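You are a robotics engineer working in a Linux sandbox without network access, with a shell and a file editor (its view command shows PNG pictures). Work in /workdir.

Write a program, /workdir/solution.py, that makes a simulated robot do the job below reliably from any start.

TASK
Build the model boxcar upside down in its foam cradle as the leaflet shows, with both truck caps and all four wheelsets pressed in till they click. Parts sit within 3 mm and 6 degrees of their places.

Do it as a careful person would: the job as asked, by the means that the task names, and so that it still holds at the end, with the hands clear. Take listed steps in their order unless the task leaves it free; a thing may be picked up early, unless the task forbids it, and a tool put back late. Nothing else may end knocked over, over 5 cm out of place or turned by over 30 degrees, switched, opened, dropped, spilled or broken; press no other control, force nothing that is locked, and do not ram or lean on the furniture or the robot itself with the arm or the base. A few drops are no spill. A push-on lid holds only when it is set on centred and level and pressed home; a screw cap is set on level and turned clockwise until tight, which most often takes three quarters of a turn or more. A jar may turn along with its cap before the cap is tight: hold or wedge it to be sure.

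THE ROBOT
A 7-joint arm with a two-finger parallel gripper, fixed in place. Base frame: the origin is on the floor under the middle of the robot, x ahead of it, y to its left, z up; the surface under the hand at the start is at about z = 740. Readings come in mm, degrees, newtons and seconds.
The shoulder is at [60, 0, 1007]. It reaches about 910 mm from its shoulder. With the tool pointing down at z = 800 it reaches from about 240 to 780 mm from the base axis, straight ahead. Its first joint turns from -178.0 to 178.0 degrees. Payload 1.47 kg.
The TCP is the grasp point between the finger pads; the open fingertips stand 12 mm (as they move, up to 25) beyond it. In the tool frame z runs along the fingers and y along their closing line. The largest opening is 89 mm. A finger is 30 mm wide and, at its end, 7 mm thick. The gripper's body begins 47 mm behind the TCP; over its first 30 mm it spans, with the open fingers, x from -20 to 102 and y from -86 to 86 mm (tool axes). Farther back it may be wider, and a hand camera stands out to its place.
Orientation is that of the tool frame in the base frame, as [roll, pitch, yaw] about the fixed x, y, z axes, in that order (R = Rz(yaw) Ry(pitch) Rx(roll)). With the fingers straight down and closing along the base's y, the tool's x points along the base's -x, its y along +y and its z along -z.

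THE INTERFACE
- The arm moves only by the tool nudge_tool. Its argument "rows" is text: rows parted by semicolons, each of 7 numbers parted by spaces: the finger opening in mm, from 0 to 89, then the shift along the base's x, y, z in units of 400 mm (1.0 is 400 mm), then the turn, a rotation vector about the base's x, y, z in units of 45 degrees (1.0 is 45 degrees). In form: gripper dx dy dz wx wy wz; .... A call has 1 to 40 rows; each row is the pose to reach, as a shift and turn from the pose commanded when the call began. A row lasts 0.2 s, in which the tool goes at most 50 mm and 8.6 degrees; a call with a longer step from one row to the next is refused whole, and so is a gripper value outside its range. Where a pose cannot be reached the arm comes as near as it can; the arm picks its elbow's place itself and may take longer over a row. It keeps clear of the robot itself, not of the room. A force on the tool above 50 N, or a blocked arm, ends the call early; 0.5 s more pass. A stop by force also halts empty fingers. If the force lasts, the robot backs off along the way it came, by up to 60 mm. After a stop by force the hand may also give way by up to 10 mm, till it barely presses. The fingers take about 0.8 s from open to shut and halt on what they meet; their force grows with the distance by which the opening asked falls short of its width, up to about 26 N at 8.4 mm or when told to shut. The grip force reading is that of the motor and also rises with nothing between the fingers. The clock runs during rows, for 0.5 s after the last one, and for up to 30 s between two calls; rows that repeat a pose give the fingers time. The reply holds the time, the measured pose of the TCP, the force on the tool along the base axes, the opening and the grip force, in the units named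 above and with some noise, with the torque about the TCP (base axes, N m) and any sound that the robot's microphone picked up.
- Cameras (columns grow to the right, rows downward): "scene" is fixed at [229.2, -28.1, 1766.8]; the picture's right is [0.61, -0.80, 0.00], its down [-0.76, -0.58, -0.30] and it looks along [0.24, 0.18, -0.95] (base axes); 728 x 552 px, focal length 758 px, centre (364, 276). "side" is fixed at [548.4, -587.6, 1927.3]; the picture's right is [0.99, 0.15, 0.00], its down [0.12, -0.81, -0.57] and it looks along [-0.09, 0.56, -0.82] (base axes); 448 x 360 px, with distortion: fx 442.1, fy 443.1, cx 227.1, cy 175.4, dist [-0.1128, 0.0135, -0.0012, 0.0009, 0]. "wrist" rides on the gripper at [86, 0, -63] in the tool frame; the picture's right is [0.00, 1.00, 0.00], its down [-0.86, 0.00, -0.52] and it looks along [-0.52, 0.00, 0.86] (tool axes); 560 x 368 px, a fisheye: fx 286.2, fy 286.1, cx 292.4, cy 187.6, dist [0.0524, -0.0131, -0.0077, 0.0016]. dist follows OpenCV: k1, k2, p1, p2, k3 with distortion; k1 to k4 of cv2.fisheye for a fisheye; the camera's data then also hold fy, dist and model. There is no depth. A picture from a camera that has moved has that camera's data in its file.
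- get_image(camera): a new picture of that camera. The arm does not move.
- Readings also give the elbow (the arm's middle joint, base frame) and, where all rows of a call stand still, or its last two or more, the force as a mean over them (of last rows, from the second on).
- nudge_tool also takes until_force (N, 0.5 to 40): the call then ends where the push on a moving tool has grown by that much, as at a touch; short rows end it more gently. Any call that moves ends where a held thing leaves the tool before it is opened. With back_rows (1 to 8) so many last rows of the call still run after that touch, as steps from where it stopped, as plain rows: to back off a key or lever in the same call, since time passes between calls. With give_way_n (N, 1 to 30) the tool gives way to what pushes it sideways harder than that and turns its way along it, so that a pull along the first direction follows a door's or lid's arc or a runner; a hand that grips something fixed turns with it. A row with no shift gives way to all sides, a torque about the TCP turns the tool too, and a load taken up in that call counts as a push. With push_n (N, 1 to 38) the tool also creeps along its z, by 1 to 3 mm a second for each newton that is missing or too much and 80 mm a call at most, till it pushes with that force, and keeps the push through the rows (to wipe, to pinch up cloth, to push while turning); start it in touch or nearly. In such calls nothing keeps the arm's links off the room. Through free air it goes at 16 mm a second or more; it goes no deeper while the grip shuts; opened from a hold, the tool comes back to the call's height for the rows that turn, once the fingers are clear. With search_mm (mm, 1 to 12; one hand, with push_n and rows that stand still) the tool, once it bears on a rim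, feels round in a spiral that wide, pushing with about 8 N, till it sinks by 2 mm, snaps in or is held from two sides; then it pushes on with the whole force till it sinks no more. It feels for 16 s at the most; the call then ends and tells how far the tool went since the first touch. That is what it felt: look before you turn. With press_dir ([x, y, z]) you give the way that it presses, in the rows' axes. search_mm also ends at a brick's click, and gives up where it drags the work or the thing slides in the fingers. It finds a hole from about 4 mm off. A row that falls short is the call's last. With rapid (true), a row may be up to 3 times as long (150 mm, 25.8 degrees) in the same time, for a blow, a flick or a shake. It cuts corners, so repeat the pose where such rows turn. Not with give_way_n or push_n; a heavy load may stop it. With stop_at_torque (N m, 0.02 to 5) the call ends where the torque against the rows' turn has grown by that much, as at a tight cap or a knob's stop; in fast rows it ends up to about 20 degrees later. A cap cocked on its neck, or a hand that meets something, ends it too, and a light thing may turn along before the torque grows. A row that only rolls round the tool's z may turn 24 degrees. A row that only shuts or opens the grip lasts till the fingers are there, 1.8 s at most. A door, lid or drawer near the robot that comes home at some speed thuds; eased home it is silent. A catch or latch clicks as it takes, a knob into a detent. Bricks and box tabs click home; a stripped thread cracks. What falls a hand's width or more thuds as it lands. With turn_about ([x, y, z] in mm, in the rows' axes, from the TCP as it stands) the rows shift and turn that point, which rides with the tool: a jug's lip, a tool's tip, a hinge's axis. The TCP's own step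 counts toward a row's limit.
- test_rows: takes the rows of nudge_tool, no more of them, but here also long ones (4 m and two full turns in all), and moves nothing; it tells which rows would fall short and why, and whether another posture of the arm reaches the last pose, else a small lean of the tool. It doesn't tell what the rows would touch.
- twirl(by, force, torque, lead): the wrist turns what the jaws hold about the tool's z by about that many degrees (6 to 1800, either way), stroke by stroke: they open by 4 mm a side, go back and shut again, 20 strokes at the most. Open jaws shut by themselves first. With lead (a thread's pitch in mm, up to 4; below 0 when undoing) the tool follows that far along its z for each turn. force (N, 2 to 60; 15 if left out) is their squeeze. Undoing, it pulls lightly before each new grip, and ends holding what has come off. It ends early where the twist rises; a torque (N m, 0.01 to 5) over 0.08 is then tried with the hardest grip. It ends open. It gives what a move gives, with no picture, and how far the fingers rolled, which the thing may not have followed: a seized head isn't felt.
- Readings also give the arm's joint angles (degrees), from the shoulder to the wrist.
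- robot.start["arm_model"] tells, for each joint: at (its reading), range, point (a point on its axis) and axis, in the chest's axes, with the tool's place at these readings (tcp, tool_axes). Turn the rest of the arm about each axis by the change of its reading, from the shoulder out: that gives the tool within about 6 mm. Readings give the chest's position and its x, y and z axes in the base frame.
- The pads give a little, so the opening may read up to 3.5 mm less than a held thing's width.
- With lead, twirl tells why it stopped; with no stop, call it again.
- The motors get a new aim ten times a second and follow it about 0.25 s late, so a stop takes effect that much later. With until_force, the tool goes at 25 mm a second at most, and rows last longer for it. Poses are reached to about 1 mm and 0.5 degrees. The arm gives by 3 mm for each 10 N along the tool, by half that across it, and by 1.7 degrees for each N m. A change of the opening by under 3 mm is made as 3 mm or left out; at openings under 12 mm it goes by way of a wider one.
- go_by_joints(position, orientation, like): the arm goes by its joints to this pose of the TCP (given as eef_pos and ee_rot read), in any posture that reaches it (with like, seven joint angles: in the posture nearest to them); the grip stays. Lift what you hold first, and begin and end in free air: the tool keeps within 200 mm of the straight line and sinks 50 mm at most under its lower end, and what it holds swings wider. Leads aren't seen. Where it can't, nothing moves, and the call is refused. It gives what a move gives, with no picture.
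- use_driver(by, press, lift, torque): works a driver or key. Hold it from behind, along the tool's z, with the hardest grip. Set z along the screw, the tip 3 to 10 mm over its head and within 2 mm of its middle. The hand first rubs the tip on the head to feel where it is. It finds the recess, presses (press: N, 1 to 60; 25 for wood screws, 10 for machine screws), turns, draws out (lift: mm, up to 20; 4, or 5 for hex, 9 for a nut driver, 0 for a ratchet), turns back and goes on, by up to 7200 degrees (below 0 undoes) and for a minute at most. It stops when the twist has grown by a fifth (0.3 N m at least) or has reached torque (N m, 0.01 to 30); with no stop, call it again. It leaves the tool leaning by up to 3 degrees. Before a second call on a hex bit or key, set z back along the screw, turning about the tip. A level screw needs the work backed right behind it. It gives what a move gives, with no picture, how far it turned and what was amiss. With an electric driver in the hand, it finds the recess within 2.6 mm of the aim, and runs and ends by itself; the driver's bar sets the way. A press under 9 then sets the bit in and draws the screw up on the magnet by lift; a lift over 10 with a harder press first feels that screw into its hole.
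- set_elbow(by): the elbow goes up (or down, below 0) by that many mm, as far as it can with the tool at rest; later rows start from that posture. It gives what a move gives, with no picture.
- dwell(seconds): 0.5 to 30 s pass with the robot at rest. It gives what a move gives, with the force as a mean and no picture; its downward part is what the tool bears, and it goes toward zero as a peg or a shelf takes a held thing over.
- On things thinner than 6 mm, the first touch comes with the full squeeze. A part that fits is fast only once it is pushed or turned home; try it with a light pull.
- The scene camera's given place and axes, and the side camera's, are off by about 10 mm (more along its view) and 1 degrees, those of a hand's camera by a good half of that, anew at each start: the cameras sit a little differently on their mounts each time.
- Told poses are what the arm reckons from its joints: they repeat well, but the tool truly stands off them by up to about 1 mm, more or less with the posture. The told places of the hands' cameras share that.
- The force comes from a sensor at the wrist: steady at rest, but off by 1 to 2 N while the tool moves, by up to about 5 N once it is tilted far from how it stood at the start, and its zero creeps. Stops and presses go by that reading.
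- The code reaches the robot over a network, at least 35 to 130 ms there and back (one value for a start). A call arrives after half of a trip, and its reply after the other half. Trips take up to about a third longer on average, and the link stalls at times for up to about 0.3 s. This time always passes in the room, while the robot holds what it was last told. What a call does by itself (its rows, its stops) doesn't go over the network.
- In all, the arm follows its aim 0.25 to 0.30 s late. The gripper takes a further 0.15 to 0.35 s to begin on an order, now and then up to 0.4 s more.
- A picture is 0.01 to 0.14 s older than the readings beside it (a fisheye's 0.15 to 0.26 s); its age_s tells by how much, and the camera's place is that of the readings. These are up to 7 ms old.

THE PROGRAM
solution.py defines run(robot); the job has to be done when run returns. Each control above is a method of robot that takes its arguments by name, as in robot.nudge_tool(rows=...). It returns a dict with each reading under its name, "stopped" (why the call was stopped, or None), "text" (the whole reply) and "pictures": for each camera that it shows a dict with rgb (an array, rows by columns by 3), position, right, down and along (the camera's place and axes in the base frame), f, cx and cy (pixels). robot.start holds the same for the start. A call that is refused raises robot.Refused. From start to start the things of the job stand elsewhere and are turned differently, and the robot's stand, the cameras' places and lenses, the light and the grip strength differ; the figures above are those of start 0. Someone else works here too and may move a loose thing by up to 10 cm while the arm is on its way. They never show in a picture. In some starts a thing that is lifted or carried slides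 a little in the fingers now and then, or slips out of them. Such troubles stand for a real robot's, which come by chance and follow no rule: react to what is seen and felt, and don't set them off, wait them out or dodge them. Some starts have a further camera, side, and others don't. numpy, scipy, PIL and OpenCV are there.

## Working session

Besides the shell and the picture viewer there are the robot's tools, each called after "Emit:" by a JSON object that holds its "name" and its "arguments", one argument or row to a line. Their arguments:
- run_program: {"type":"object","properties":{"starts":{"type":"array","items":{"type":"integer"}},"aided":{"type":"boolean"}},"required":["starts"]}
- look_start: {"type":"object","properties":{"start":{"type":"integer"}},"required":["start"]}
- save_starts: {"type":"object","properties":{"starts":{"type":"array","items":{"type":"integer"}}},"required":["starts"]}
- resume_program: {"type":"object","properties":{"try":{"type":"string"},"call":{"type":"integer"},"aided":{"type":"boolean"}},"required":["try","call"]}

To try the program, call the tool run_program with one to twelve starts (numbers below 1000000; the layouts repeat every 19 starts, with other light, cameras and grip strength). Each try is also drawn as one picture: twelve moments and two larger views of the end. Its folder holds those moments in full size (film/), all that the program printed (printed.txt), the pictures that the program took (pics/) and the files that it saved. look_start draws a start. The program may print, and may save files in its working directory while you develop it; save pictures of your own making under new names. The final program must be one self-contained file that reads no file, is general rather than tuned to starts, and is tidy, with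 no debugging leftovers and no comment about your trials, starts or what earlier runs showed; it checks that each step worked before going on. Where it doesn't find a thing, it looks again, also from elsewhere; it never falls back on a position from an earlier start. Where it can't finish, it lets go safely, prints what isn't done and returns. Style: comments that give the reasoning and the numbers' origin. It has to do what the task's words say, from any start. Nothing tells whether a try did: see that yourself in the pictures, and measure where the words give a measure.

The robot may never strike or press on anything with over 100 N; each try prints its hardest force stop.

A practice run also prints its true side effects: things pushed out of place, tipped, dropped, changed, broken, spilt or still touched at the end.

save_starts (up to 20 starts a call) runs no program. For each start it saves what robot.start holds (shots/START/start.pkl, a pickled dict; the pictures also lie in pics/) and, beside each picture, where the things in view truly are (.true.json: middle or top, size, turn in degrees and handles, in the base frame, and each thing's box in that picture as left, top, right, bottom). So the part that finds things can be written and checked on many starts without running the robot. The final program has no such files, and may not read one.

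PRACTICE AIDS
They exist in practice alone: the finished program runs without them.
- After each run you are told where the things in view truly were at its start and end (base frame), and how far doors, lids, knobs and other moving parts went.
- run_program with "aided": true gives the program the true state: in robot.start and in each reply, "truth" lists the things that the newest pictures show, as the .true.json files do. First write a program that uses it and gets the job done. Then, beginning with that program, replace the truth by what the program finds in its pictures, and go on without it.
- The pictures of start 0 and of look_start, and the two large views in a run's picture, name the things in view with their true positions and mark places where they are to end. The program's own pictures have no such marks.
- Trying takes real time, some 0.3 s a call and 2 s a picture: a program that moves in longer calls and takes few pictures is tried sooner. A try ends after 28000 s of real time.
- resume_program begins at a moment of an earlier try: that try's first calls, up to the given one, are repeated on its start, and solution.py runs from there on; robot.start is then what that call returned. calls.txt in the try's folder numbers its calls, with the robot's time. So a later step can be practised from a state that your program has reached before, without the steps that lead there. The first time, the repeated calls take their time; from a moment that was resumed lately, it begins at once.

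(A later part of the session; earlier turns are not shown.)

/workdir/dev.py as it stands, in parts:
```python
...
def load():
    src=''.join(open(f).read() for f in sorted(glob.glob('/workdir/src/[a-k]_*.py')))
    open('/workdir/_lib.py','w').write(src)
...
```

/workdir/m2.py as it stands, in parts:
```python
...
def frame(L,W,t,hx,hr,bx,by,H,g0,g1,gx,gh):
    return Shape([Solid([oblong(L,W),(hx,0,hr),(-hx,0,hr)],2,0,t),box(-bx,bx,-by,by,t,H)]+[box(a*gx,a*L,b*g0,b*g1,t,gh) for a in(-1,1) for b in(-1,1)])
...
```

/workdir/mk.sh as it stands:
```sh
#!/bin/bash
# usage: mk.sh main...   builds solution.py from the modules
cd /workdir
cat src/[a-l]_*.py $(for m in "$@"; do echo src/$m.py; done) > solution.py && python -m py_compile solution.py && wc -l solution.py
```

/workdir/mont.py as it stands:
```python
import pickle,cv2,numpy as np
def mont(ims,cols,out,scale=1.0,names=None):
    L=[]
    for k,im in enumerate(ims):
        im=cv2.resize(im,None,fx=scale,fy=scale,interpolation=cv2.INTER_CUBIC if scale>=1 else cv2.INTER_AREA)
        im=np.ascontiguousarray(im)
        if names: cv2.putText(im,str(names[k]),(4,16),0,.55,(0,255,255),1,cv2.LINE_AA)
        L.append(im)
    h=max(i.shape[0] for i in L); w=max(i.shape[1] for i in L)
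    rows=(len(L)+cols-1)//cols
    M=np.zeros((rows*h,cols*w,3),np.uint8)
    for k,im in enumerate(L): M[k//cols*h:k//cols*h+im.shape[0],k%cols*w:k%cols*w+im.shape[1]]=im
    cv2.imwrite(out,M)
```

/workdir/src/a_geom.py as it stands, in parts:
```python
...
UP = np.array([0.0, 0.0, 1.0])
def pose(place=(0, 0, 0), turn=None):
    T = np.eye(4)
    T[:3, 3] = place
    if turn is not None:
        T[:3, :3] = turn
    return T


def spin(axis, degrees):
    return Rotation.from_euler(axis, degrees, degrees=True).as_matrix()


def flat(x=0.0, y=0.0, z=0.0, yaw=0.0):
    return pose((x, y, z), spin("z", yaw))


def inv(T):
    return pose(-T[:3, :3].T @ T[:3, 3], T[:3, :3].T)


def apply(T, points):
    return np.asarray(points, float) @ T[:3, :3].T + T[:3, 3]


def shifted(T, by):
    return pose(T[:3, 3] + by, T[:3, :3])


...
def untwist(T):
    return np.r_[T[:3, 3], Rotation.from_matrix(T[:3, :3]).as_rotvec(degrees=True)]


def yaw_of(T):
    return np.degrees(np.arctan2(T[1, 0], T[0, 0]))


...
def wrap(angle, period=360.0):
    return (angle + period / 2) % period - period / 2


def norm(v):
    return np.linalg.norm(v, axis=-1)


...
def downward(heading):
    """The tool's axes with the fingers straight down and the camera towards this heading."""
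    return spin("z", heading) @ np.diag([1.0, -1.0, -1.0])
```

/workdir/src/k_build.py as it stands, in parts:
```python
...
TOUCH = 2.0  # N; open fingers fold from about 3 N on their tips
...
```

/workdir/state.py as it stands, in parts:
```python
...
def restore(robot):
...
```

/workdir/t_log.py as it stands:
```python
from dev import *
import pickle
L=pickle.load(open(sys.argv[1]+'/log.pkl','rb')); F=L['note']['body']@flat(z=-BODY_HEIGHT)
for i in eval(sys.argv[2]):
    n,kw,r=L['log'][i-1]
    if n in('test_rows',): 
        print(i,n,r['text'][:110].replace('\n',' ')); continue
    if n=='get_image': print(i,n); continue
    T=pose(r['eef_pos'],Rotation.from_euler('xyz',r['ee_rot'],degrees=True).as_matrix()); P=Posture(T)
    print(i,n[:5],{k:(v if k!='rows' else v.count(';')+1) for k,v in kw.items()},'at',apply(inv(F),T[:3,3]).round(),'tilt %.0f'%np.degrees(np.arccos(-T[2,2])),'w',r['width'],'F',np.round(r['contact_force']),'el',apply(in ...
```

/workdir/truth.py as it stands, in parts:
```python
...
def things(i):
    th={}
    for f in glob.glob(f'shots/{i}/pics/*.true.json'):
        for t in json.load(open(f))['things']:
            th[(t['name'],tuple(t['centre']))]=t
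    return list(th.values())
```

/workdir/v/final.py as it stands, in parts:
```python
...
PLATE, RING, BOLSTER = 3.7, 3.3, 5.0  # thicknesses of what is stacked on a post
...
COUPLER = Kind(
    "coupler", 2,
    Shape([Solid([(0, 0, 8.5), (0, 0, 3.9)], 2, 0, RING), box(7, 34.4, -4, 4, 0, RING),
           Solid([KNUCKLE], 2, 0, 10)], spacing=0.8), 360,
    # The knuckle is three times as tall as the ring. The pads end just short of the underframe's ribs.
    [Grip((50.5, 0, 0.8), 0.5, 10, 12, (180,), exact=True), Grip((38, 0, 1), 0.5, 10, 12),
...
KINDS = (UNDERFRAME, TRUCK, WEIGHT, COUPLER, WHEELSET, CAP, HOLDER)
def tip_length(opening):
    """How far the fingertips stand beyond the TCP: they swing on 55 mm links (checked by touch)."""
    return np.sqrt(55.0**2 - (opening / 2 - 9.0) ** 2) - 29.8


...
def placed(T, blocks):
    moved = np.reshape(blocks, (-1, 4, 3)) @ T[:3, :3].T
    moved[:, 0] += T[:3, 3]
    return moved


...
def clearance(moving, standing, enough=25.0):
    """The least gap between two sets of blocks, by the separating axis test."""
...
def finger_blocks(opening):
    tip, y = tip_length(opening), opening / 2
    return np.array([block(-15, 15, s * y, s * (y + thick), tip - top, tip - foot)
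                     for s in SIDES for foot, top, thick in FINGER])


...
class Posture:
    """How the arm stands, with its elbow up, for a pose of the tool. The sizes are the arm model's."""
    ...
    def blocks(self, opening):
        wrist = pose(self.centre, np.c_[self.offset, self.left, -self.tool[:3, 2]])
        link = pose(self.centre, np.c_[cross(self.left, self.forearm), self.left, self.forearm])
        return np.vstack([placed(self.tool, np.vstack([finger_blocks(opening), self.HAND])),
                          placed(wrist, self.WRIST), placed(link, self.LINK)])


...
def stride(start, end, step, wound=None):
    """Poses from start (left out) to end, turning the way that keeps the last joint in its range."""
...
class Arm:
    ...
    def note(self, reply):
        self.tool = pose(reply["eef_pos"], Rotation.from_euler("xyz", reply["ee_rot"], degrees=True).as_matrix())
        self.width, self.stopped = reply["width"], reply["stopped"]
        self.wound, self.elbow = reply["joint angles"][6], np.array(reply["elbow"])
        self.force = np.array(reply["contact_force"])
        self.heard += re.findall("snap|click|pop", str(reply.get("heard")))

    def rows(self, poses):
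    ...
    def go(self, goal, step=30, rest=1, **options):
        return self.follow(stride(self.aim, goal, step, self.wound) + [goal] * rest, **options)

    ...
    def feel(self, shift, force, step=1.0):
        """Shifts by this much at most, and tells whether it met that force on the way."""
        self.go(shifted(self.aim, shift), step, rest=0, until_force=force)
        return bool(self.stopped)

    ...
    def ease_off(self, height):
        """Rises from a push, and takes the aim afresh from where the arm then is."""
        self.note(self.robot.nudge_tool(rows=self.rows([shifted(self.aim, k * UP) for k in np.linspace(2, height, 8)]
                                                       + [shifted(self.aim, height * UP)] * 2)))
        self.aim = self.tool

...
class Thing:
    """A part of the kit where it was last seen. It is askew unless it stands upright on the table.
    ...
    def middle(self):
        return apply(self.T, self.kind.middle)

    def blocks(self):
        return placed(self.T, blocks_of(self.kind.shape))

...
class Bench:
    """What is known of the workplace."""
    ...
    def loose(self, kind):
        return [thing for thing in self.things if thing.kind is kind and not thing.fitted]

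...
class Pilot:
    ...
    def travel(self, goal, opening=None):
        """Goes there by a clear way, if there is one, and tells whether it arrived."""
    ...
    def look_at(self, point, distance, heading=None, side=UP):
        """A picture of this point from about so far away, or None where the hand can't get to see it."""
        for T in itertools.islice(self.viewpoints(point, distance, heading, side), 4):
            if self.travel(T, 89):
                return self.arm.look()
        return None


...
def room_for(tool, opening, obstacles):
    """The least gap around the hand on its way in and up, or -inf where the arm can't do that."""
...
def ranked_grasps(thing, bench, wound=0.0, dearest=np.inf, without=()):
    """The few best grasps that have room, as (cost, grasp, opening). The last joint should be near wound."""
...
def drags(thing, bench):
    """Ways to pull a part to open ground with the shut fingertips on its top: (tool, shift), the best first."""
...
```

```bash
cd /workdir; cat src/h_find.py; cat src/f_arm.py | sed -n 30,125p; cat src/l_main.py
```

```text
# ---------------------------------------------------------------- finding things

def ramp(values, low, high):
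    return np.clip((values - low) / (high - low), 0, 1)


def grid_of(xs, ys):
    return np.dstack(np.broadcast_arrays(xs[None, :], ys[:, None], 0.0))


def plan_view(view, image, points):
    """A picture's values at a grid of points, and which of them the picture shows."""
    local = apply(inv(view.camera()), points)
    uv = view.project(local).astype(np.float32)
    shown = view.framed(uv) & (unit(local)[..., 2] > 0.4)
    return cv2.remap(image, uv, None, cv2.INTER_LINEAR), shown


def redness(view):
    """0 on the table, the cradle and paper, 1 on the body's paint, whatever the colour cast."""
    r, g = view.rgb[..., 0] + 10, view.rgb[..., 1] + 10
    excess = (r - g) / (r + g)
    return ramp(excess - np.median(excess), 0.08, 0.25).astype(np.float32)


def red_oblong(views, height):
    """Where the views agree best on a red patch of the body's size at this height: (pose, score)."""
    xs, ys, step = np.arange(-300, 900, 4.0), np.arange(-900, 900, 4.0), 4.0
    points = grid_of(xs, ys) + height * UP
    red = sum(np.multiply(*plan_view(view, redness(view), points)) for view in views)
    around = grid_of(*[np.arange(-38, 39) * step] * 2)
    best = (None, -np.inf)
    for yaw in range(-90, 90, 5):
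        x, y, _ = np.moveaxis(abs(around @ spin("z", yaw)), -1, 0)
        inside = (x < 114) & (y < 28)
        rim = (x < 134) & (y < 48) & ~inside
        scores = cv2.filter2D(red, -1, inside / inside.sum() - rim / rim.sum(), borderType=cv2.BORDER_CONSTANT)
        if scores.max() > best[1]:
            best = (pose(points.reshape(-1, 3)[scores.argmax()], spin("z", yaw)), scores.max())
    return best


def body_in(view, near):
    """The body's pose as this one view has it, or None. It is first fitted to the red alone."""
    T, score = red_oblong([view], near[2, 3])
    if score < 0.4 or norm(T[:3, 3] - near[:3, 3]) > 90:
        return None
    T = T @ flat(yaw=180 * round(wrap(yaw_of(near) - yaw_of(T)) / 180))
    guess = Guess(T, [30, 30, 12, 0.6, 0.6, 10])
    in_red = copy.copy(view)
    in_red.tones = 60 * redness(view)[..., None]
    fit([Sighting(in_red, BODY, guess)], [guess], (24, 16, 10, 6, 4))
    sighting = Sighting(view, BODY, guess)
    fit([sighting], [guess], (3, 2, 1.5))
    return guess.T if sighting.agreement() > 0.5 else None


def calibrate(found, mount, near):
    """Fits the camera's mount and the body's pose, at its height, to (view, body in the camera's frame)s."""
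    body = Guess(near, [30, 30, 0.001, 0.001, 0.001, 10])
    for view, seen in found:
        # Each view starts where it matches. Its slack is then drawn in to what the arm may be off by.
        view.slack = Guess(np.eye(4), [0.4, 0.4, 0.4, 0.05, 0.05, 0.05])
        view.slack.T = inv(view.tool) @ body.T @ inv(seen) @ inv(mount.T)
    sightings = [Sighting(view, BODY, body) for view, _ in found]
    fit(sightings, [body, mount] + [view.slack for view, _ in found], (2, 2, 2, 1.5, 1.5))
    return body.T


def hidden(points, eye, blocks):
    """Which points have one of the blocks between themselves and the eye."""
    result = np.zeros(points.shape[:-1], bool)
    for middle, *halves in blocks:
        to_block = np.linalg.inv(halves).astype(np.float32)
        start = (eye - middle).astype(np.float32) @ to_block
        run = (points - eye).astype(np.float32) @ to_block + 1e-9
        t0, t1 = (-1 - start) / run, (1 - start) / run
        result |= np.maximum(np.minimum(t0, t1).max(-1), 0) < np.minimum(np.maximum(t0, t1).min(-1), 1)
    return result


def fingers_in(view):
    return placed(view.tool, [bounds(s) for s in finger_screen(round(view.opening)).blanks])


def line_score(view, points, along):
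    """How well each point lies on an edge of the picture that runs in its direction: 0 to 1."""
    tensor, shown = plan_view(view, view.tensor, points)
    normals = unit(view.pixels(points + along) - view.pixels(points))[..., ::-1] * [1, -1]
    return shown * sharpness(tensor, normals, 2) ** 6


SWELL = np.array([[1.0], [1.015], [1.07], [1.05]])  # takes in the cradle's dark rim


def find_leaflet(views, bench):
    """The leaflet's foot, and whether it has no rival. At each of its lower corners three straight edges meet."""
    corners, merits, cradle = [], [], placed(bench.frame, CRADLE * SWELL)
    for side in SIDES:
        spots = grid_of(side * np.arange(60, 360, 2.0), np.arange(42, 130, 2.0)).reshape(-1, 3)
        scores = 1.0
        for way, length in (((-side, 0, 0), 70), ((0, 1, 0), 110), (LEAFLET_LEAN[:3, 2], 150)):
            points = apply(bench.frame, spots[:, None] + np.outer(np.linspace(4, length, 16), way))
            scores *= 0.1 + sum(line_score(view, points, bench.frame[:3, :3] @ way)
                                * ~hidden(points + UP, view.camera()[:3, 3], cradle) for view in views).mean(1)
        best = np.argsort(scores)[-500:]
        corners.append(spots[best])
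        merits.append(scores[best])
    spans = corners[1][None] - corners[0][:, None]
    pairs = np.outer(*merits) * (abs(norm(spans) - LEAFLET_WIDTH) < 3)
    left, right = np.unravel_index(pairs.argmax(), pairs.shape)
    rival = pairs[norm(corners[0] - corners[0][left]) > 15].max()
    middle, (x, y, _) = (corners[0][left] + corners[1][right]) / 2, spans[left, right]
    return bench.frame @ flat(*middle, np.degrees(np.arctan2(y, x))), pairs.max() > 2 * rival


class Plan:
    """A picture laid flat on the table, as maps of how it differs from the bare table's colour."""

    STEP, HEIGHT = 1.5, 6.0

    def __init__(self, view, bench):
        self.view, self.yaw, eye = view, yaw_of(bench.frame), view.camera()[:3, 3]
        x, y, z = apply(inv(bench.frame), eye)
        xs, ys = (np.arange(max(low - 12, at - 1.3 * z), min(high + 12, at + 1.3 * z), self.STEP)
                  for at, low, high in zip((x, y), TABLE_LOW, TABLE_HIGH))
        self.points = apply(bench.frame, grid_of(xs, ys) + self.HEIGHT * UP)
        logs, shown = plan_view(view, np.log(cv2.GaussianBlur(view.rgb, (0, 0), 0.7) + 6), self.points)
        shown &= unit(eye - self.points)[..., 2] > 0.6
        shown[shown] = ~hidden(self.points[shown], eye, fingers_in(view))
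        self.framed = shown.copy()
        fixed = np.vstack([placed(bench.frame, np.vstack([CRADLE * SWELL, FURNITURE])), bench.leaflet_blocks()])
        shown[shown] = ~hidden(self.points[shown], eye, fixed)
        self.shown, self.open = shown, shown.copy()
        # The table's edge and the cradle's rim are dark lines like an axle, so no part is sought on them.
        off_cradle = (abs(apply(inv(bench.frame), self.points)[..., :2]) > (132, 47)).any(-1)
        self.inner = bench.over_table(self.points, 6) & off_cradle
        r, g, b = np.moveaxis(logs, -1, 0)
        tints = np.dstack([g, r - g, b - (r + g) / 2])
        # The table's own colour: first its median, then a local mean over what is near that median.
        table = shown & bench.over_table(self.points, 3)
        usual = np.median(tints[table], axis=0) if table.any() else np.zeros(3)
        bare = (table & (abs(tints - usual) < (0.8, 0.05, 0.06)).all(-1)).astype(np.float32)[..., None]
        sums = cv2.GaussianBlur(np.dstack([tints * bare, bare]), (0, 0), 8)
        self.tints = tints - (sums[..., :3] + 0.01 * usual) / (sums[..., 3:] + 0.01)
        light, red, blue = np.moveaxis(self.tints, -1, 0)
        # The table is cream, so grey and white are bluer than it, rust is redder and wood is yellower.
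        # The ramps lie between the tints of the parts and those of shadows on the table.
        grey, dark = ramp(blue, 0.05, 0.12), ramp(-light, 0.2, 0.7)
        self.maps = {UNDERFRAME: grey * dark,
                     TRUCK: grey * ramp(-light, 0.1, 0.4),
                     WEIGHT: ramp(blue, 0.03, 0.09) * ramp(light, -0.9, -0.5),
                     CAP: ramp(blue, 0.02, 0.08) * ramp(light, -0.25, 0.05),
                     COUPLER: ramp(red, 0.17, 0.3) * ramp(-light, 0.1, 0.3),
                     WHEELSET: dark * ramp(-red, -0.25, -0.15),
                     HOLDER: ramp(-blue, 0.08, 0.15) * ramp(light, -0.6, -0.3)}

    def shows(self, points, steepness):
        """Which spots of the table are in the picture, seen from at least so steeply above (a sine)."""
        corner = self.points[0, 0]
        j, i, _ = np.moveaxis(np.round((points - corner) @ spin("z", self.yaw) / self.STEP).astype(int), -1, 0)
        inside = (i >= 0) & (i < self.shown.shape[0]) & (j >= 0) & (j < self.shown.shape[1])
        steep = unit(self.view.camera()[:3, 3] - points)[..., 2] > steepness
        return inside & steep & self.shown[i * inside, j * inside]

    def worth(self, thing):
        """How far this picture is to be trusted on a thing: all of it in view, from above and near."""
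        ray = self.view.camera()[:3, 3] - thing.middle()
        whole = self.shows(apply(thing.T, thing.kind.shape.corners), 0).mean()
        return whole * unit(ray)[2] ** 0.5 * (200 / max(norm(ray), 200)) ** 0.3

    def strike_out(self, thing):
        """Takes a thing that has been recognised out of the maps."""
        blocks, eye = thing.blocks(), self.view.camera()[:3, 3]
        blocks[:, 1:] += 2 * unit(blocks[:, 1:])
        near = norm(self.points - thing.middle()) < norm(thing.kind.high - thing.kind.low)
        self.open[near] &= ~hidden(2 * self.points[near] - eye, eye, blocks)  # sight lines run on to the table

    def seeds(self, kind):
        """Poses where the kind's outline from above matches its map best, with scores up to 1."""
        values = (self.maps[kind] * self.open).astype(np.float32)
        yaws = np.arange(0, kind.period or 1, 4 if kind in (UNDERFRAME, HOLDER) else 10)
        scores = np.array([cv2.filter2D(values, -1, stencil(kind, yaw), borderType=cv2.BORDER_CONSTANT)
                           for yaw in yaws])
        best = scores.max(0) * self.inner
        for _ in range(2 * kind.count + 2):
            at = np.unravel_index(best.argmax(), best.shape)
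            if best[at] < 0.25:
                return
            yaw = self.yaw + yaws[scores[:, at[0], at[1]].argmax()]
            yield flat(*self.points[at] - self.HEIGHT * UP, yaw) @ flat(-kind.middle[0], 0, -kind.low[2]), best[at]
            best[norm(self.points - self.points[at]) < 14] = 0


@functools.lru_cache(None)
def stencil(kind, yaw):
    """Weights that add up what lies within a part's outline from above and take off its rim."""
    reach = int(norm((kind.high - kind.middle)[:2]) / Plan.STEP) + 5
    points = grid_of(*[np.arange(-reach, reach + 1) * Plan.STEP] * 2) @ spin("z", yaw) + kind.middle - 50 * UP
    # A wheelset's bright wheels may be of any shade, so only its axle counts.
    solids = kind.shape.solids
    inside, whole = (np.any([s.hides(points.reshape(-1, 3), 1e5 * UP) for s in some], axis=0).reshape(points.shape[:2])
                     for some in (solids[:1] if kind is WHEELSET else solids, solids))
    near, far = (cv2.dilate(mask.astype(np.uint8), cv2.getStructuringElement(cv2.MORPH_ELLIPSE, (n, n))) > 0
                 for mask, n in ((whole, 3), (inside, 9)))
    rim = far & ~near
    return (inside / inside.sum() - rim / rim.sum()).astype(np.float32)


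@functools.lru_cache(None)
def moves_within(x, y, turn):
    return [flat(dx, dy, 0, yaw) for dx in np.arange(-x, x + 1) for dy in np.arange(-y, y + 1)
            for yaw in np.unique(np.linspace(-turn, turn, 5))]


def settle(view, kind, T, level):
    """Fits a part that lies on the table, from about this pose: (pose, agreement of its outline)."""
    # A wheelset may lie with one wheel up on its wooden holder.
    spread = [4, 4, 1.5, 5, 0.01, 10] if kind is WHEELSET else [4, 4, 0.3, 0.01, 0.01, 10]
    sighting, size = Sighting(view, kind.shape, Guess(T, spread)), kind.high - kind.low
    sighting.hunt(moves_within(max(7, size[0] // 14), 6, min(kind.period, 360 / norm(size) * 1.2)))
    # One picture tells the distance only roughly, but the part can't be lower than the table lets it.
    T = sighting.guess.T
    ray = (view.camera() - T)[:3, 3]
    return shifted(T, ray / ray[2] * max(0.0, level - kind.low[2] - T[2, 3])), sighting.agreement()


def fit_in_hand(view, kind, planned, otherwise):
    """The sighting of a held part. The pads set its middle, roll and heading; along them it may have slid."""
    small, reach = kind in (CAP, WHEELSET), max(8, kind.high[0] // 4)
    guess = Guess(planned, [4, 0.4, 0.3 if small else 1, 0.3, 0.3 if small else 1, 2 if kind is COUPLER else 0.3])
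    sighting = Sighting(view, kind.shape, guess, held=True)
    sags = (0,) if small else range(0, 9, 2)
    sighting.hunt([flat(x, 0, -z) for x in np.arange(-reach, reach + 0.1, 0.5) for z in sags], 4)
    # The picture doesn't tell how far away a small part is. A grasp is right to within 2.5 mm along the
    # pads, so a part that seems further out has slid down instead. After a miss it is read otherwise.
    along = (inv(planned) @ guess.T)[0, 3]
    if small and abs(along) > 1.2 and (along > 2.5) != otherwise:
        eye = apply(inv(guess.T), view.mount.T[:3, 3])
        guess.T = guess.prior = guess.T @ pose(eye * -along / eye[0])
    return sighting


def spot(plan, bench):
    """The loose things that one picture shows."""
    view, things = plan.view, []
    for kind in KINDS:
        for T, match in plan.seeds(kind):
            # A coupler's two ends look much alike from afar.
            ends = [T, T @ flat(2 * kind.middle[0], yaw=180)] if kind is COUPLER else [T]
            T, agreement = max((settle(view, kind, end, bench.level) for end in ends), key=lambda result: result[1])
            thing = Thing(kind, T, agreement * min(1.0, match / 0.6))
            if thing.score > 0.45 and bench.over_table(thing.middle(), -5):
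                sure = thing.score > 0.65
                thing.score *= plan.worth(thing)
                if sure and kind is not HOLDER:
                    plan.strike_out(thing)
                if thing.score > 0.25:
                    things.append(thing)
    return things


def notice(view, bench):
    """Brings what is known of the loose things up to date with a picture."""
    plan = Plan(view, bench)
    new = spot(plan, bench)
    bench.unseen[plan.shows(bench.cells, 0.75)] = 0
    old = [t for t in bench.things if not (t.fitted or t.askew)]
    for thing in old[:]:
        twins = [t for t in new if t.kind is thing.kind and norm(t.middle() - thing.middle()) < 12]
        twin = max(twins, key=lambda t: t.score, default=None)
        if twin:
            new.remove(twin)
            if twin.score > 0.8 * thing.score:
                thing.T, thing.score = twin.T, twin.score
        elif plan.shows(apply(thing.T, thing.kind.shape.corners), 0.75).all():
            if settle(view, thing.kind, thing.T, bench.level)[1] < 0.6 or thing.score < 0.5:
                old.remove(thing)
    kept = [t for t in bench.things if t.askew]
    for thing in sorted(old + new, key=lambda t: (-t.score * t.kind.bulk() ** 0.15)):
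        if not any(thing.overlaps(other) for other in kept):
            kept.append(thing)
    bench.things = [t for t in bench.things if t.fitted] + kept
    return plan



class Arm:
    """Moves in absolute poses. The robot's rows count from the pose last commanded, the aim."""

    def __init__(self, robot):
        self.robot, self.heard, self.knocks = robot, [], 0
        self.note(robot.start)
        self.aim, self.opening = self.tool, min(89.0, self.width)
        self.told_mount = inv(self.tool) @ told_pose(robot.start["pictures"]["wrist"])
        self.mount = Guess(self.told_mount, [8, 8, 8, 0.6, 0.6, 0.6])

    def note(self, reply):
        self.tool = pose(reply["eef_pos"], Rotation.from_euler("xyz", reply["ee_rot"], degrees=True).as_matrix())
        self.width, self.stopped = reply["width"], reply["stopped"]
        self.wound, self.elbow = reply["joint angles"][6], np.array(reply["elbow"])
        self.force = np.array(reply["contact_force"])
        self.heard += re.findall("snap|click|pop", str(reply.get("heard")))

    def rows(self, poses):
        rows, last = [], np.zeros(3)
        for T in poses:
            turn = Rotation.from_matrix(T[:3, :3] @ self.aim[:3, :3].T).as_rotvec(degrees=True)
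            # Past half a turn the rotation vector has to run on, not flip over.
            last = min(turn, turn - 360 * unit(turn), key=lambda vector: norm(vector - last))
            values = (self.opening, *(T[:3, 3] - self.aim[:3, 3]) / 400, *last / 45)
            rows.append(" ".join(f"{value:.6f}" for value in values))
        return "; ".join(rows)

    def can_follow(self, poses):
        every = len(poses) // 40 + 1
        return "would fall short" not in self.robot.test_rows(rows=self.rows(poses[::-every][::-1]))["text"]

    def follow(self, poses, **options):
        """Runs through the poses, a row each, and tells whether nothing ended that early."""
        for k in range(0, len(poses), 36):
            some = poses[k:k + 36]
            self.note(self.robot.nudge_tool(rows=self.rows(some), **options))
            start, self.aim = self.aim, some[-1]
            miss = untwist(inv(self.aim) @ self.tool)
            if "on the row's line" in str(self.stopped):
                # Such moves are straight, and the aim stays on their line, as far along as the tool got.
                way = unit((self.aim - start)[:3, 3])
                self.aim = shifted(self.aim, way * (way @ (self.tool - self.aim)[:3, 3]))
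                return False
            if self.stopped or norm(miss[:3]) > 4 or norm(miss[3:]) > 3:
                self.aim = self.tool
                if re.search("blocked|passed its limit", str(self.stopped)):
                    self.back_out([start] + some)
                return False
        return True

    def back_out(self, way):
        """After a knock, goes back a little along the way it came, which is known to be free."""
        reached = np.argmin([norm(untwist(inv(T) @ self.tool) * [1, 1, 1, 4, 4, 4]) for T in way])
        rows = []
        for T in way[max(0, reached - 2):max(1, reached)][::-1]:
            rows += stride(rows[-1] if rows else self.aim, T, 15)
        self.note(self.robot.nudge_tool(rows=self.rows(rows)))
        self.aim, self.knocks = self.tool, self.knocks + 1
        if self.knocks == 3:
            raise Trouble("the arm keeps meeting something that it hasn't seen")

    def go(self, goal, step=30, rest=1, **options):
        return self.follow(stride(self.aim, goal, step, self.wound) + [goal] * rest, **options)

    def rise(self, height, step=15):
        return self.go(shifted(self.aim, height * UP), step)

    def feel(self, shift, force, step=1.0):
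        """Shifts by this much at most, and tells whether it met that force on the way."""
        self.go(shifted(self.aim, shift), step, rest=0, until_force=force)
        return bool(self.stopped)

    def push(self, force, **options):
        """Pushes along the fingers with this force. The aim sinks meanwhile, by the arm's give."""
        self.note(self.robot.nudge_tool(rows=self.rows([self.aim] * 4), push_n=force, **options))

    def ease_off(self, height):
        """Rises from a push, and takes the aim afresh from where the arm then is."""
        self.note(self.robot.nudge_tool(rows=self.rows([shifted(self.aim, k * UP) for k in np.linspace(2, height, 8)]
                                                       + [shifted(self.aim, height * UP)] * 2)))
        self.aim = self.tool

    def jaws(self, opening):
        self.opening = float(np.clip(opening, 0, 89))
        return self.follow([self.aim] * 3)

    def look(self):
        picture = self.robot.get_image(camera="wrist")["pictures"]["wrist"]
        return View(picture, told_pose(picture) @ inv(self.told_mount), self.mount, self.width)


# ---------------------------------------------------------------- the job

def stand_clear(builder):
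    """Lets go of what may still be in the hand, on the table if it can, and takes the hand away."""
    arm, pilot, bench = builder.arm, builder.pilot, builder.bench
    if builder.picker.holds():
        builder.picker.set_down()
    if not pilot.look_at(bench.body[:3, 3], 280):
        arm.rise(40)


def run(robot):
    builder = None
    try:
        pilot, found = locate_body(Arm(robot))
        survey(pilot, found)
        builder = Builder(pilot)
        bench = pilot.bench; NOTE['body'] = bench.body; NOTE['mount'] = pilot.arm.mount.T; NOTE['told'] = pilot.arm.told_mount; NOTE['leaflet'] = bench.leaflet; snap(pilot); dbg('things', [(t.kind.name[:7], round(t.score, 2)) for t in bench.things]); HOOK(builder)
        builder.build()
    except Exception as trouble:  # whatever has gone wrong, the hand is to let go and stand clear
        print(f"Stopped: {trouble}.")
        dbg(traceback.format_exc())
    undone = builder.unfinished() if builder else [str(seat) for seat in leaflet_steps()]
    print("Not done: " + ", ".join(undone) + "." if undone else "The boxcar is built.")
    if builder:
        try:
            stand_clear(builder)
        except (Trouble, robot.Refused) as trouble:
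            print(f"The hand could not be taken away: {trouble}.")
```

```bash
cd /workdir; for f in runs/03[3-9]_start*/dev.txt runs/04*_start*/dev.txt; do if grep -q " drag \| no way" $f; then echo "== $f"; grep -A2 " drag \| no way" $f | sed 's/  */ /g' | cut -c1-150 | grep -v "^--" | head -12; fi; done
```

```text
== runs/033_start217/dev.txt
132 drag coupler [-75. 0. 0.] None [-75.12 -0.2 -0.89]
137 approach coupler w12 turn 180 tilt 0 slide 0 skew 0 moved [-0.41 0.19 0. -0. -0. 0.04] agree 0.03 False
140 search coupler [-199.54 -41.83] []
== runs/033_start301/dev.txt
117 no way coupler
120 search coupler [-346.06 57.74] [0.83]
124 approach coupler w12 turn 180 tilt -24 slide 0 skew 30 moved [ 1.79 1.28 -0.09 -0. -0. 0.36] agree 0.85 True
124 no way coupler
127 search coupler [-345.76 58.08] [0.82]
131 approach coupler w12 turn 180 tilt -24 slide 0 skew 30 moved [ 1.75 1.16 -0.12 -0. -0. 0.43] agree 0.85 True
131 no way coupler
134 search coupler [-345.16 57.73] [0.85]
138 approach coupler w12 turn 180 tilt -24 slide 0 skew 30 moved [ 1.46 1.14 -0.1 -0. -0. 0.45] agree 0.85 True
== runs/036_start312/dev.txt
123 drag coupler [-75. 0. 0.] None [-75.38 -0.31 -0.9 ]
128 approach coupler w12 turn 180 tilt 0 slide 0 skew 0 moved [-6.44 2.96 -0. 0. 0. 2.19] agree 0.27 False
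131 approach coupler w12 turn 180 tilt 0 slide 0 skew 0 moved [ 0.07 0.08 0.34 -0. -0. 0.03] agree 0.94 True
== runs/037_start326/dev.txt
41 no way steel weight
44 search steel weight [-252.7 89.99] [0.87]
44 no way steel weight
47 search steel weight [-252.77 88.93] [0.88]
47 no way steel weight
50 search steel weight [-252.77 88.93] [0.88]
50 no way steel weight
53 search steel weight [-252.77 88.93] [0.88]
53 no way steel weight
56 search steel weight [-252.77 88.93] [0.88]
56 no way steel weight
59 search steel weight [-252.77 88.93] [0.88]
== runs/037_start331/dev.txt
139 drag coupler [-75. 0. 0.] None [-74.99 -0.22 -0.4 ]
144 approach coupler w12 turn 180 tilt 0 slide 0 skew 0 moved [-3.06 6.5 0.02 -0. -0. 3.85] agree 0.25 False
147 search coupler [-201.48 -44.75] []
== runs/038_start326/dev.txt
47 drag steel weight [-50. 0. 0.] None [-48.91 0.39 0.52]
52 approach steel weight w22 turn 0 tilt 0 slide 0 skew 0 moved [-2.02 -3.13 0. -0. -0. -6.14] agree 0.88 True
55 down False -0.0
== runs/038_start334/dev.txt
460 drag wheelset [-75. 0. 0.] None [-75.64 0.03 -5.36]
466 approach wheelset w37.4 turn 0 tilt 24 slide 0 skew 0 moved [-0.17 -0.11 -0. -0.03 -0. -0.94] agree 0.0 False
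469 approach wheelset w37.4 turn 0 tilt 43 slide -9 skew 15 moved [-0.35 -0.42 0.03 -0.44 0. 0. ] agree 0.77 True
507 drag wheelset [-75. 0. 0.] None [-75.01 0.35 -6.03]
513 approach wheelset w37.4 turn 0 tilt 24 slide 0 skew 0 moved [-0.23 0.18 0.01 -0.09 0. 0.31] agree 0.0 False
523 examine wheelset [324. 30. 11.] -> [312. 143. 69.] askew 54 [-0.39, -0.33] 0.11
535 drag wheelset [-75. 0. 0.] None [-75.06 0.02 -5.34]
541 approach wheelset w37.4 turn 0 tilt 24 slide 0 skew 0 moved [ 0.21 -0.04 -0. -0.05 0. -0.36] agree 0.0 False
551 examine wheelset [325. 30. 11.] -> [315. 158. 58.] askew 51 [-0.35, -0.23] 0.11
591 drag wheelset [-75. 0. 0.] None [-74.68 -0.11 -5.26]
597 approach wheelset w37.4 turn 0 tilt 24 slide 0 skew 0 moved [0.08 0.09 0. 0.01 0. 1.15] agree 0.0 False
601 approach wheelset w37.4 turn 0 tilt 24 slide 0 skew 0 moved [-0.47 -0.18 -0. 0.32 -0. -0.06] agree 0.78 True
== runs/038_start337/dev.txt
114 drag steel weight [ 15. -25.98 0. ] None [ 0.19 0.18 -6.16]
127 examine steel weight [-316. 130. 9.] -> [-316. 129. 8.] askew 31 [0.36, 0.55] 0.73
131 drag steel weight [ 15. -25.98 0. ] None [ 0.56 -0.03 -6.65]
142 examine steel weight [-316. 129. 8.] -> [-317. 128. 6.] flat 0 [0.58, 0.53] 0.71
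147 approach steel weight w22 turn 0 tilt 0 slide 0 skew 0 moved [ -1.11 -0.11 -0.59 0. -0. 179.85] agree 0.88 True
== runs/038_start340/dev.txt
529 no way wheelset
529 no way wheelset
533 search wheelset [-335.24 8.06] [0.6]
536 approach wheelset w37.4 turn 180 tilt 0 slide 0 skew 0 moved [ 0.24 0.24 0.01 2. -0.04 1.59] agree 0.75 True
== runs/039_start350/dev.txt
147 drag coupler [-75. 0. 0.] None [-72.89 -0.08 -0.5 ]
152 approach coupler w12 turn 180 tilt 0 slide 0 skew 0 moved [-7.28 5.78 -0. -0. 0. 11.97] agree 0.11 False
156 approach coupler w12 turn 180 tilt 0 slide 0 skew 0 moved [ 0.22 -0.15 0.17 -0. -0. -0.01] agree 0.94 True
== runs/040_start350/dev.txt
138 drag coupler [-75. 0. 0.] None [-75.61 -0.5 -0.2 ]
143 approach coupler w12 turn 180 tilt 0 slide 0 skew 0 moved [-0.3 0.16 -0. -0. 0. -0.27] agree 0.0 False
147 approach coupler w54.5 turn 270 tilt 0 slide 5 skew 0 moved [-0.09 1.26 -0. -0. 0. -0.05] agree 0.91 True
== runs/043_start407/dev.txt
130 drag coupler [-75. 0. 0.] None [-75.32 -0.02 -0.6 ]
135 approach coupler w12 turn 180 tilt 0 slide 0 skew 0 moved [ 6.63 6.47 -0. -0. -0. 3.11] agree 0.16 False
138 search coupler [-202.38 -43.86] []
```

```bash
cd /workdir; cat > t_407.py <<'E'
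from dev import *
import time
L=pickle.load(open('runs/043_start407/log.pkl','rb')); N=L['note']
b=Bench(N['body']); b.leaflet=N['leaflet']
K={k.name:k for k in KINDS}
print('leaflet',untwist(inv(b.frame)@b.leaflet))
for n,T,s,f in N['states'][3][1]:
    if n=='coupler' and not f: continue
    b.things.append(Thing(K[n],T,s,f))
T=flat(368,397,b.level,136)@flat(-COUPLER.middle[0])
t=Thing(COUPLER,T); b.things.append(t)
print(apply(inv(b.frame),t.middle()), yaw_of(inv(b.frame)@T))
print([(c,str(g),o) for c,g,o in ranked_grasps(t,b)])
for k in range(4):
    t0=time.time()
    D=list(itertools.islice(drags(t,b),6))
    for tool,shift in D[:2]:
        F=inv(b.frame)@tool
        print(k,'tip',apply(F,(0,0,tip_length(0))),'z',F[:3,2],'x',F[:3,0],'shift',shift@b.frame[:3,:3])
    print(len(D),time.time()-t0)
    if D: b.balks.append(D[0][0])
E
python t_407.py
```

```text
leaflet [-40.    68.     0.    -0.     0.     1.09]
[-180.45   51.18    5.  ] -178.92833964830064
[]
0 tip [-187.74   52.68   15.3 ] z [ 0.29  0.34 -0.89] x [-0.95  0.25 -0.21] shift [-37.42 -65.    -0.  ]
0 tip [-187.74   52.68   15.3 ] z [ 0.29  0.34 -0.89] x [-0.95  0.25 -0.21] shift [-52.97 -53.1   -0.  ]
6 3.225236415863037
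1 tip [-190.63   57.28   17.92] z [ 0.33  0.44 -0.83] x [0.91 0.08 0.41] shift [-24.95 -43.33  -0.  ]
1 tip [-190.63   57.28   17.92] z [ 0.33  0.44 -0.83] x [0.91 0.08 0.41] shift [ -7.73 -28.99  -0.  ]
6 3.3486976623535156
0 3.421863079071045
0 3.3914098739624023
```

```bash
cd /workdir; cat state.py src/y_state.py | cut -c1-260; cat src/y7.py | head -40; cat sub.py
```

```text
"""usage: state.py RUN CALL -> src/y_state.py with restore(robot) (dev only)"""
import sys,pickle,numpy as np
run,call=sys.argv[1],int(sys.argv[2])
L=pickle.load(open(run+'/log.pkl','rb')); N=L['note']
r=lambda T:'None' if T is None else 'np.array(%s)'%np.round(T,7).tolist()
S=[s for s in N.get('states',[]) if s[0]<=call]
things=S[-1][1] if S else []
open('src/y_state.py','w').write(f'''
def restore(robot):
    if 'wrist' not in robot.start['pictures']: robot.start['pictures']['wrist'] = robot.get_image(camera='wrist')['pictures']['wrist']
    arm = Arm(robot); arm.told_mount = {r(N['told'])}; arm.mount = Guess({r(N['mount'])}, [.01] * 6)
    bench = Bench({r(N['body'])}); bench.leaflet = {r(N['leaflet'])}
    K = {{k.name: k for k in KINDS}}
    for n, T, score, fitted in [{', '.join('(%r, %s, %.2f, %r)'%(n,r(T),s,f) for n,T,s,f in things)}]:
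        bench.things.append(Thing(K[n], T, score)); bench.things[-1].fitted = fitted
    NOTE['body'] = bench.body; NOTE['mount'] = arm.mount.T; NOTE['told'] = arm.told_mount; NOTE['leaflet'] = bench.leaflet
    return Pilot(arm, bench)
''')

def restore(robot):
    if 'wrist' not in robot.start['pictures']: robot.start['pictures']['wrist'] = robot.get_image(camera='wrist')['pictures']['wrist']
    arm = Arm(robot); arm.told_mount = np.array([[0.0006004, -0.8562905, -0.5164942, 85.7], [0.9999998, 0.0004052, 0.0004906, -0.2], [-0.0002108, -0.5164944, 0.8562906, -63.4], [0.0, 0.0, 0.0, 1.0]]); arm.mount = Guess(np.array([[0.0037078, -0.8546596, -0.5191
    bench = Bench(np.array([[-0.0006835, 0.9999998, 0.0, 540.2761652], [-0.9999998, -0.0006835, -2e-07, 89.6208055], [-2e-07, -0.0, 1.0, 803.8413601], [0.0, 0.0, 0.0, 1.0]])); bench.leaflet = np.array([[0.0230067, 0.9997353, 0.0, 607.2946038], [-0.9997353, 0.0
    K = {k.name: k for k in KINDS}
    for n, T, score, fitted in [('steel weight', np.array([[0.0023388, 0.9999973, 0.0, 539.9355724], [-0.9999973, 0.0023388, -2e-07, 89.416769], [-2e-07, -0.0, 1.0, 803.84136], [0.0, 0.0, 0.0, 1.0]]), 1.00, True), ('underframe', np.array([[-0.0005785, 0.999999
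        bench.things.append(Thing(K[n], T, score)); bench.things[-1].fitted = fitted
    NOTE['body'] = bench.body; NOTE['mount'] = arm.mount.T; NOTE['told'] = arm.told_mount; NOTE['leaflet'] = bench.leaflet
    return Pilot(arm, bench)
NAMES = {WEIGHT: 'steel weight', UNDERFRAME: 'underframe', COUPLER: 'knuckle coupler', TRUCK: 'truck frame', CAP: 'truck cap', WHEELSET: 'wheelset'}
def truths(robot, kind):
    out = []
    for cam in ('scene', 'wrist'):
        t = robot.get_image(camera=cam)['truth']
        out += [x for x in (t['things'] if isinstance(t, dict) else t) if x['name'] == NAMES[kind]]
    return out
def run(robot):
    arm = Arm(robot); rng = np.random.default_rng(int(abs(robot.start['eef_pos'][0]) * 10))
    pilot, found = locate_body(arm)
    survey(pilot, found)
    bench = pilot.bench
    NOTE['body'] = bench.body; NOTE['mount'] = arm.mount.T; NOTE['told'] = arm.told_mount; NOTE['leaflet'] = bench.leaflet
    b = Builder(pilot); seats = b.seats
    k = rng.choice([0, 1, 2, 4, 6, 8]); b.seats = seats[:k]; b.square = lambda s: 0
    b.build(); b.seats = seats
    todo = [seats[k]] + [s for s in seats[k + 1:9]]
    dropped = []; NOTE['drops'] = []
    for n, seat in enumerate(todo[:7]):
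        if seat.truck and not seat.truck.thing: seat = Seat(WHEELSET, flat(98, 0, 18), 6.5, 1)
        for t in bench.loose(seat.kind):
            if any(norm(t.middle() - d) < 15 for d in dropped): bench.forget(t)
        if not bench.loose(seat.kind): continue
        try: b.picker.pick(seat.kind)
        except Trouble as e:
            dbg('trouble', e); continue
        others = [t.middle() for t in bench.things if t.kind is seat.kind and t is not pilot.held] + [d for d in dropped]
        pilot.raise_elbow()
        rows = pilot.route(shifted(b.tool_at(seat), (seat.lead + 8) * UP), arm.width)
        if rows is None: return
        if n == 0:
            arm.follow(rows); arm.go(shifted(arm.aim, rng.normal(0, 2.5, 3) * [1, 1, 0])); arm.jaws(arm.width + 12)
        else:
            i = int(rng.uniform(0.2, 0.95) * len(rows))
            arm.follow(rows[:max(0, i - 6)]) if i > 6 else 0
            some = rows[max(0, i - 6):i + 3]
            text = arm.rows(some[:-5]) if len(some) > 5 else ''
            arm.opening = min(89, arm.width + 14)
            text = '; '.join(x for x in (text, arm.rows(some[-5:] + [some[-1]] * 2)) if x)
            arm.note(robot.nudge_tool(rows=text)); arm.aim = arm.tool
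def sub(f,a,b):
    f='/workdir/src/'+f+'.py'
    s=open(f).read(); assert s.count(a)==1,(f,a,s.count(a)); open(f,'w').write(s.replace(a,b))
```

```bash
cd /workdir; python - <<'E'
import pickle
L=pickle.load(open('runs/043_start407/log.pkl','rb')); print([s[0] for s in L['note']['states']])
E
sed -n 108,140p runs/043_start407/calls.txt | tr '\n' ';'; python t_log.py runs/043_start407 "range(119,136)" | cut -c1-200; cat runs/043_start407/pics/000_wrist.json | head -3; python -c "
import json;print(json.load(open('shots/8/pics/000_scene.true.json')))" | cut -c1-900
```

```text
[40, 66, 89, 120, 224, 249, 290, 326, 356, 393, 431, 471, 524]
108 208.4 s nudge_tool;109 209.5 s nudge_tool;110 209.6 s get_image;111 211.4 s nudge_tool;112 212.5 s nudge_tool;113 212.6 s get_image;114 217.7 s nudge_tool;115 219.6 s nudge_tool;116 221.5 s nudge_tool;117 221.6 s test_rows;118 222.9 s nudge_tool;119 225.2 s nudge_tool;120 225.3 s get_image;121 226.4 s test_rows;122 228.8 s nudge_tool;123 230.7 s nudge_tool;124 230.8 s get_image;125 235.6 s test_rows;126 237.8 s nudge_tool;127 244.5 s nudge_tool;128 247.8 s nudge_tool;129 249.0 s nudge_tool;130 252.7 s nudge_tool;131 254.4 s nudge_tool;132 254.5 s test_rows;133 258.4 s nudge_tool;134 260.6 s nudge_tool;135 260.8 s get_image;136 263.9 s test_rows;137 265.9 s nudge_tool;138 266.0 s get_image;139 269.7 s set_elbow;140 269.8 s test_rows;119 nudge {'rows': 3} at [-120.   -0.  132.] tilt 0 w 70.4 F [-0. -0. -0.] el [-116. -379.  557.] J [40, 3, 6, 130, 0, 47, 91]  
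120 get_image
121 test_rows every row is in reach
122 nudge {'rows': 9} at [-200.  -17.   88.] tilt 20 w 70.4 F [-0. -0. -0.] el [-135. -368.  553.] J [50, 6, 12, 137, -35, 38, 105]  
123 nudge {'rows': 3} at [-200.  -17.   88.] tilt 20 w 88.7 F [-0. -0. -0.] el [-135. -368.  553.] J [50, 6, 12, 137, -35, 38, 105]  
124 get_image
125 test_rows every row is in reach
126 nudge {'rows': 3} at [-200.  -17.   88.] tilt 20 w 0.0 F [ 0. -0. -0.] el [-135. -368.  553.] J [50, 6, 12, 137, -35, 38, 105]  
127 nudge {'rows': 29} at [-159.   -9.   46.] tilt 0 w 0.0 F [-0. -0. -0.] el [-106. -330.  540.] J [31, 14, 19, 135, -8, 32, -63]  
128 nudge {'rows': 18, 'until_force': 2.0} at [-159.   -8.   35.] tilt 0 w 0.0 F [-0. -0. -0.] el [-104. -322.  537.] J [31, 15, 18, 135, -9, 31, -63] stopped in row 13: the force on the tool changed 
129 nudge {'rows': 2} at [-159.   -8.   35.] tilt 0 w 0.0 F [-1. -1.  2.] el [-104. -322.  536.] J [31, 15, 18, 135, -9, 31, -62]  
130 nudge {'rows': 15, 'until_force': 15} at [-212.  -61.   34.] tilt 0 w 0.0 F [ 0. -0.  0.] el [-120. -350.  548.] J [35, 9, 22, 144, -8, 27, -55]  
131 nudge {'rows': 5} at [-213.  -62.   63.] tilt 0 w 0.0 F [-0. -0. -0.] el [-126. -377.  556.] J [35, 4, 24, 144, -3, 33, -59]  
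132 test_rows every row is in reach
133 nudge {'rows': 16} at [-200.  -75.   71.] tilt 0 w 0.0 F [-0. -0. -0.] el [-129. -397.  560.] J [34, 0, 23, 147, 0, 34, 10]  
134 nudge {'rows': 3} at [-200.  -75.   71.] tilt 0 w 88.7 F [ 0. -0. -0.] el [-129. -397.  560.] J [34, 0, 23, 147, 0, 34, 10]  
135 get_image
{"position": [303.6, 37.1, 1165.1], "right": [-0.0018, 1.0, -0.0006], "down": [0.8564, 0.0018, 0.5162], "along": [0.5162, 0.0004, -0.8564], "f": 286.2, "cx": 292.4, "cy": 187.6, "fy": 286.1, "dist": [0.0524, -0.0131, -0.0077, 0.0016], "model": "fisheye", "age_s": 0.21}{'time_s': 0.0, 'things': [{'name': 'steel weight', 'centre': [297.0, 341.0, 744.0], 'size': [86.0, 22.0, 9.0], 'yaw': -129.0, 'tilt': 0, 'foot_top_z': [740.0, 749.0], 'box': [470, 265, 507, 307]}, {'name': 'underframe', 'centre': [326.0, 132.0, 746.0], 'size': [226.0, 46.0, 13.0], 'yaw': -34.0, 'tilt': 0, 'foot_top_z': [740.0, 753.0], 'box': [331, 230, 431, 320]}, {'name': 'knuckle coupler', 'centre': [186.0, 295.0, 745.0], 'size': [54.0, 17.0, 11.0], 'yaw': 41.0, 'tilt': 0, 'foot_top_z': [740.0, 751.0], 'box': [468, 216, 487, 240]}, {'name': 'truck frame', 'centre': [603.0, 83.0, 748.0], 'size': [50.0, 48.0, 16.0], 'yaw': -61.0, 'tilt': 0, 'foot_top_z': [740.0, 756.0], 'box': [303, 391, 335, 423]}, {'name': 'knuckle coupler', 'centre': [361.0, 346.0, 745.0], 'size': [54.0, 17.0, 11.0], 'yaw': -132.0, 'tilt': 0, 'foot_top_z': [740.0, 751.0], 'box': [473, 306, 494, 331]}, {'name': 'truck
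```

```bash
cd /workdir; python state.py runs/043_start407 120; cat > src/y11.py <<'E'
def true_couplers(robot):
    out = []
    for cam in ('wrist',):
        t = robot.get_image(camera=cam)['truth']
        out += [x for x in (t['things'] if isinstance(t, dict) else t) if x['name'] == 'knuckle coupler' and x['centre'][2] < 780]
    return out
def run(robot):
    pilot = restore(robot); arm, bench = pilot.arm, pilot.bench
    thing = min(bench.loose(COUPLER), key=lambda t: norm(t.middle() - (361, 346, 745)))
    def relocate():
        pilot.look_at(thing.middle(), 230)
        c = min(true_couplers(robot), key=lambda x: norm(np.array(x['centre']) - thing.middle()))
        thing.T = flat(*c['centre'][:2], bench.level, c['yaw']) @ flat(-COUPLER.middle[0])
        return c
    c = relocate()
    R = bench.frame[:3, :3]
    tests = [  # place on the part, lean (roll, tilt), slide, shift, mode
        ((0, 0, RING), (0, 0), (-70, -30), 'push4'),
        ((0, 0, RING), (0, 0), (0, -50), 'deep'),
        ((40, 0, 10), (0, 0), (50, 0), 'push4'),
        ((0, 0, RING), (0, 24), (-50, 0), 'push4'),
        ((0, 0, RING), (12, 24), (0, 50), 'push4'),
        ((18, 0, RING), (12, 24), (0, -50), 'push4'),
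        ((0, 0, RING), (24, 0), (50, 0), 'push4'),
        ((0, 0, RING), (12, 24), (-50, 0), 'deep'),
        ((40, 0, 10), (12, 24), (0, 50), 'push4')]
    for top, (roll, tilt), s, mode in tests:
        shift = R @ np.r_[s, 0]; obstacles = bench.blocks(without=[thing])
        tools = [pose(apply(thing.T, top), downward(h) @ spin('xy', (roll, tilt))) @ flat(14 * np.sign(tilt), -6 * np.sign(roll), -tip_length(0)) for h in range(0, 360, 20)]
        tools = [t for t in tools if room_for(t, 0, obstacles) > 2 and room_for(shifted(t, shift), 0, obstacles) > 2 and clearance(placed(shifted(t, 1.5 * UP), finger_blocks(0)), thing.blocks()) > 0]
        tool = next((t for t in sorted(tools, key=lambda t: abs(Posture(t).wind - arm.wound)) if pilot.travel(shifted(t, 12 * UP), 0)), None)
        if tool is None:
            print('no tool', top); continue
        ok = arm.feel(-18 * UP, TOUCH); t0 = arm.tool
        if mode == 'deep':
            arm.go(shifted(arm.aim, -2.5 * UP)); f0 = arm.force
            arm.go(shifted(arm.aim, shift), 5, rest=0, until_force=15)
        else:
            arm.note(robot.nudge_tool(rows=arm.rows([arm.aim] * 4), push_n=4, press_dir=[0, 0, -1])); f0 = arm.force
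            arm.note(robot.nudge_tool(rows=arm.rows(stride(arm.aim, shifted(arm.aim, shift), 5)), push_n=4, press_dir=[0, 0, -1]))
        f1, t1, st = arm.force, arm.tool, arm.stopped
        arm.ease_off(30)
        before = c; thing.T = shifted(thing.T, shift); c = relocate()
        print(top, roll, tilt, s, mode, 'touch', ok, round((t0 - tool)[2, 3], 1), 'F', f0, f1, 'tool', ((t1 - t0)[:3, 3] @ R).round(1), 'part', ((np.array(c['centre']) - before['centre']) @ R).round(), 'yaw', wrap(c['yaw'] - before['yaw']), 'tilt', c['tilt'], st)
        if c['tilt'] > 20: break
E
./mk.sh y_state y11 z_log
```

```text
2612 solution.py
```

Emit:
{"name": "resume_program", "arguments": {
  "try": "043_start407",
  "call": 120,
  "aided": true
}}

```text
start 407: the program ran to its end; ended at 229 s after 5 calls; force stops 0; side effects: none; picture: runs/044_start407/film.png
truly, at the start (base frame, mm): steel weight middle [297.0, 341.0, 744.0], turned -129.0 degrees; underframe middle [326.0, 132.0, 746.0], turned -34.0 degrees; knuckle coupler middle [186.0, 295.0, 745.0], turned 41.0 degrees; truck frame middle [603.0, 83.0, 748.0], turned -61.0 degrees; knuckle coupler middle [361.0, 346.0, 745.0], turned -132.0 degrees; truck frame middle [757.0, 146.0, 748.0], turned -142.0 degrees; truck cap middle [453.0, 137.0, 745.0], turned 109.0 degrees; wheelset middle [626.0, -151.0, 750.0], turned 58.0 degrees; wheelset middle [498.0, 94.0, 750.0], turned -70.0 degrees; truck cap middle [168.0, 344.0, 745.0], turned -175.0 degrees; wheelset middle [723.0, -12.0, 750.0], turned -89.0 degrees; wheelset middle [675.0, -15.0, 751.0], turned 68.0 degrees; boxcar body middle [460.0, 233.0, 785.0], turned -45.0 degrees; wheelset holder middle [559.0, -21.0, 743.0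], turned -45.0 degrees; boxcar leaflet middle [526.0, 358.0, 885.0], turned -44.0 degrees
truly, at the end (base frame, mm): steel weight middle [460.0, 233.0, 808.0], turned -45.0 degrees; underframe middle [460.0, 234.0, 810.0], turned -45.0 degrees; knuckle coupler middle [390.0, 303.0, 813.0], turned 135.0 degrees; truck frame middle [603.0, 83.0, 748.0], turned -61.0 degrees; knuckle coupler middle [361.0, 346.0, 745.0], turned -132.0 degrees; truck frame middle [757.0, 146.0, 748.0], turned -142.0 degrees; truck cap middle [453.0, 137.0, 745.0], turned 109.0 degrees; wheelset middle [626.0, -151.0, 750.0], turned 58.0 degrees; wheelset middle [498.0, 94.0, 750.0], turned -70.0 degrees; truck cap middle [168.0, 344.0, 745.0], turned -175.0 degrees; wheelset middle [723.0, -12.0, 750.0], turned -89.0 degrees; wheelset middle [675.0, -15.0, 751.0], turned 68.0 degrees; boxcar leaflet middle [526.0, 358.0, 885.0], turned -44.0 degrees; boxcar body middle [460.0, 233.0, 785.0], turned -45.0 degrees; masking tape middle [67.0, 623.0, 611.0], turned -24.0 degrees
no tool (0, 0, 3.3)
no tool (0, 0, 3.3)
no tool (40, 0, 10)
no tool (0, 0, 3.3)
no tool (0, 0, 3.3)
no tool (18, 0, 3.3)
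no tool (0, 0, 3.3)
no tool (0, 0, 3.3)
no tool (40, 0, 10)
cpu 0 calls 5 pics 2
```

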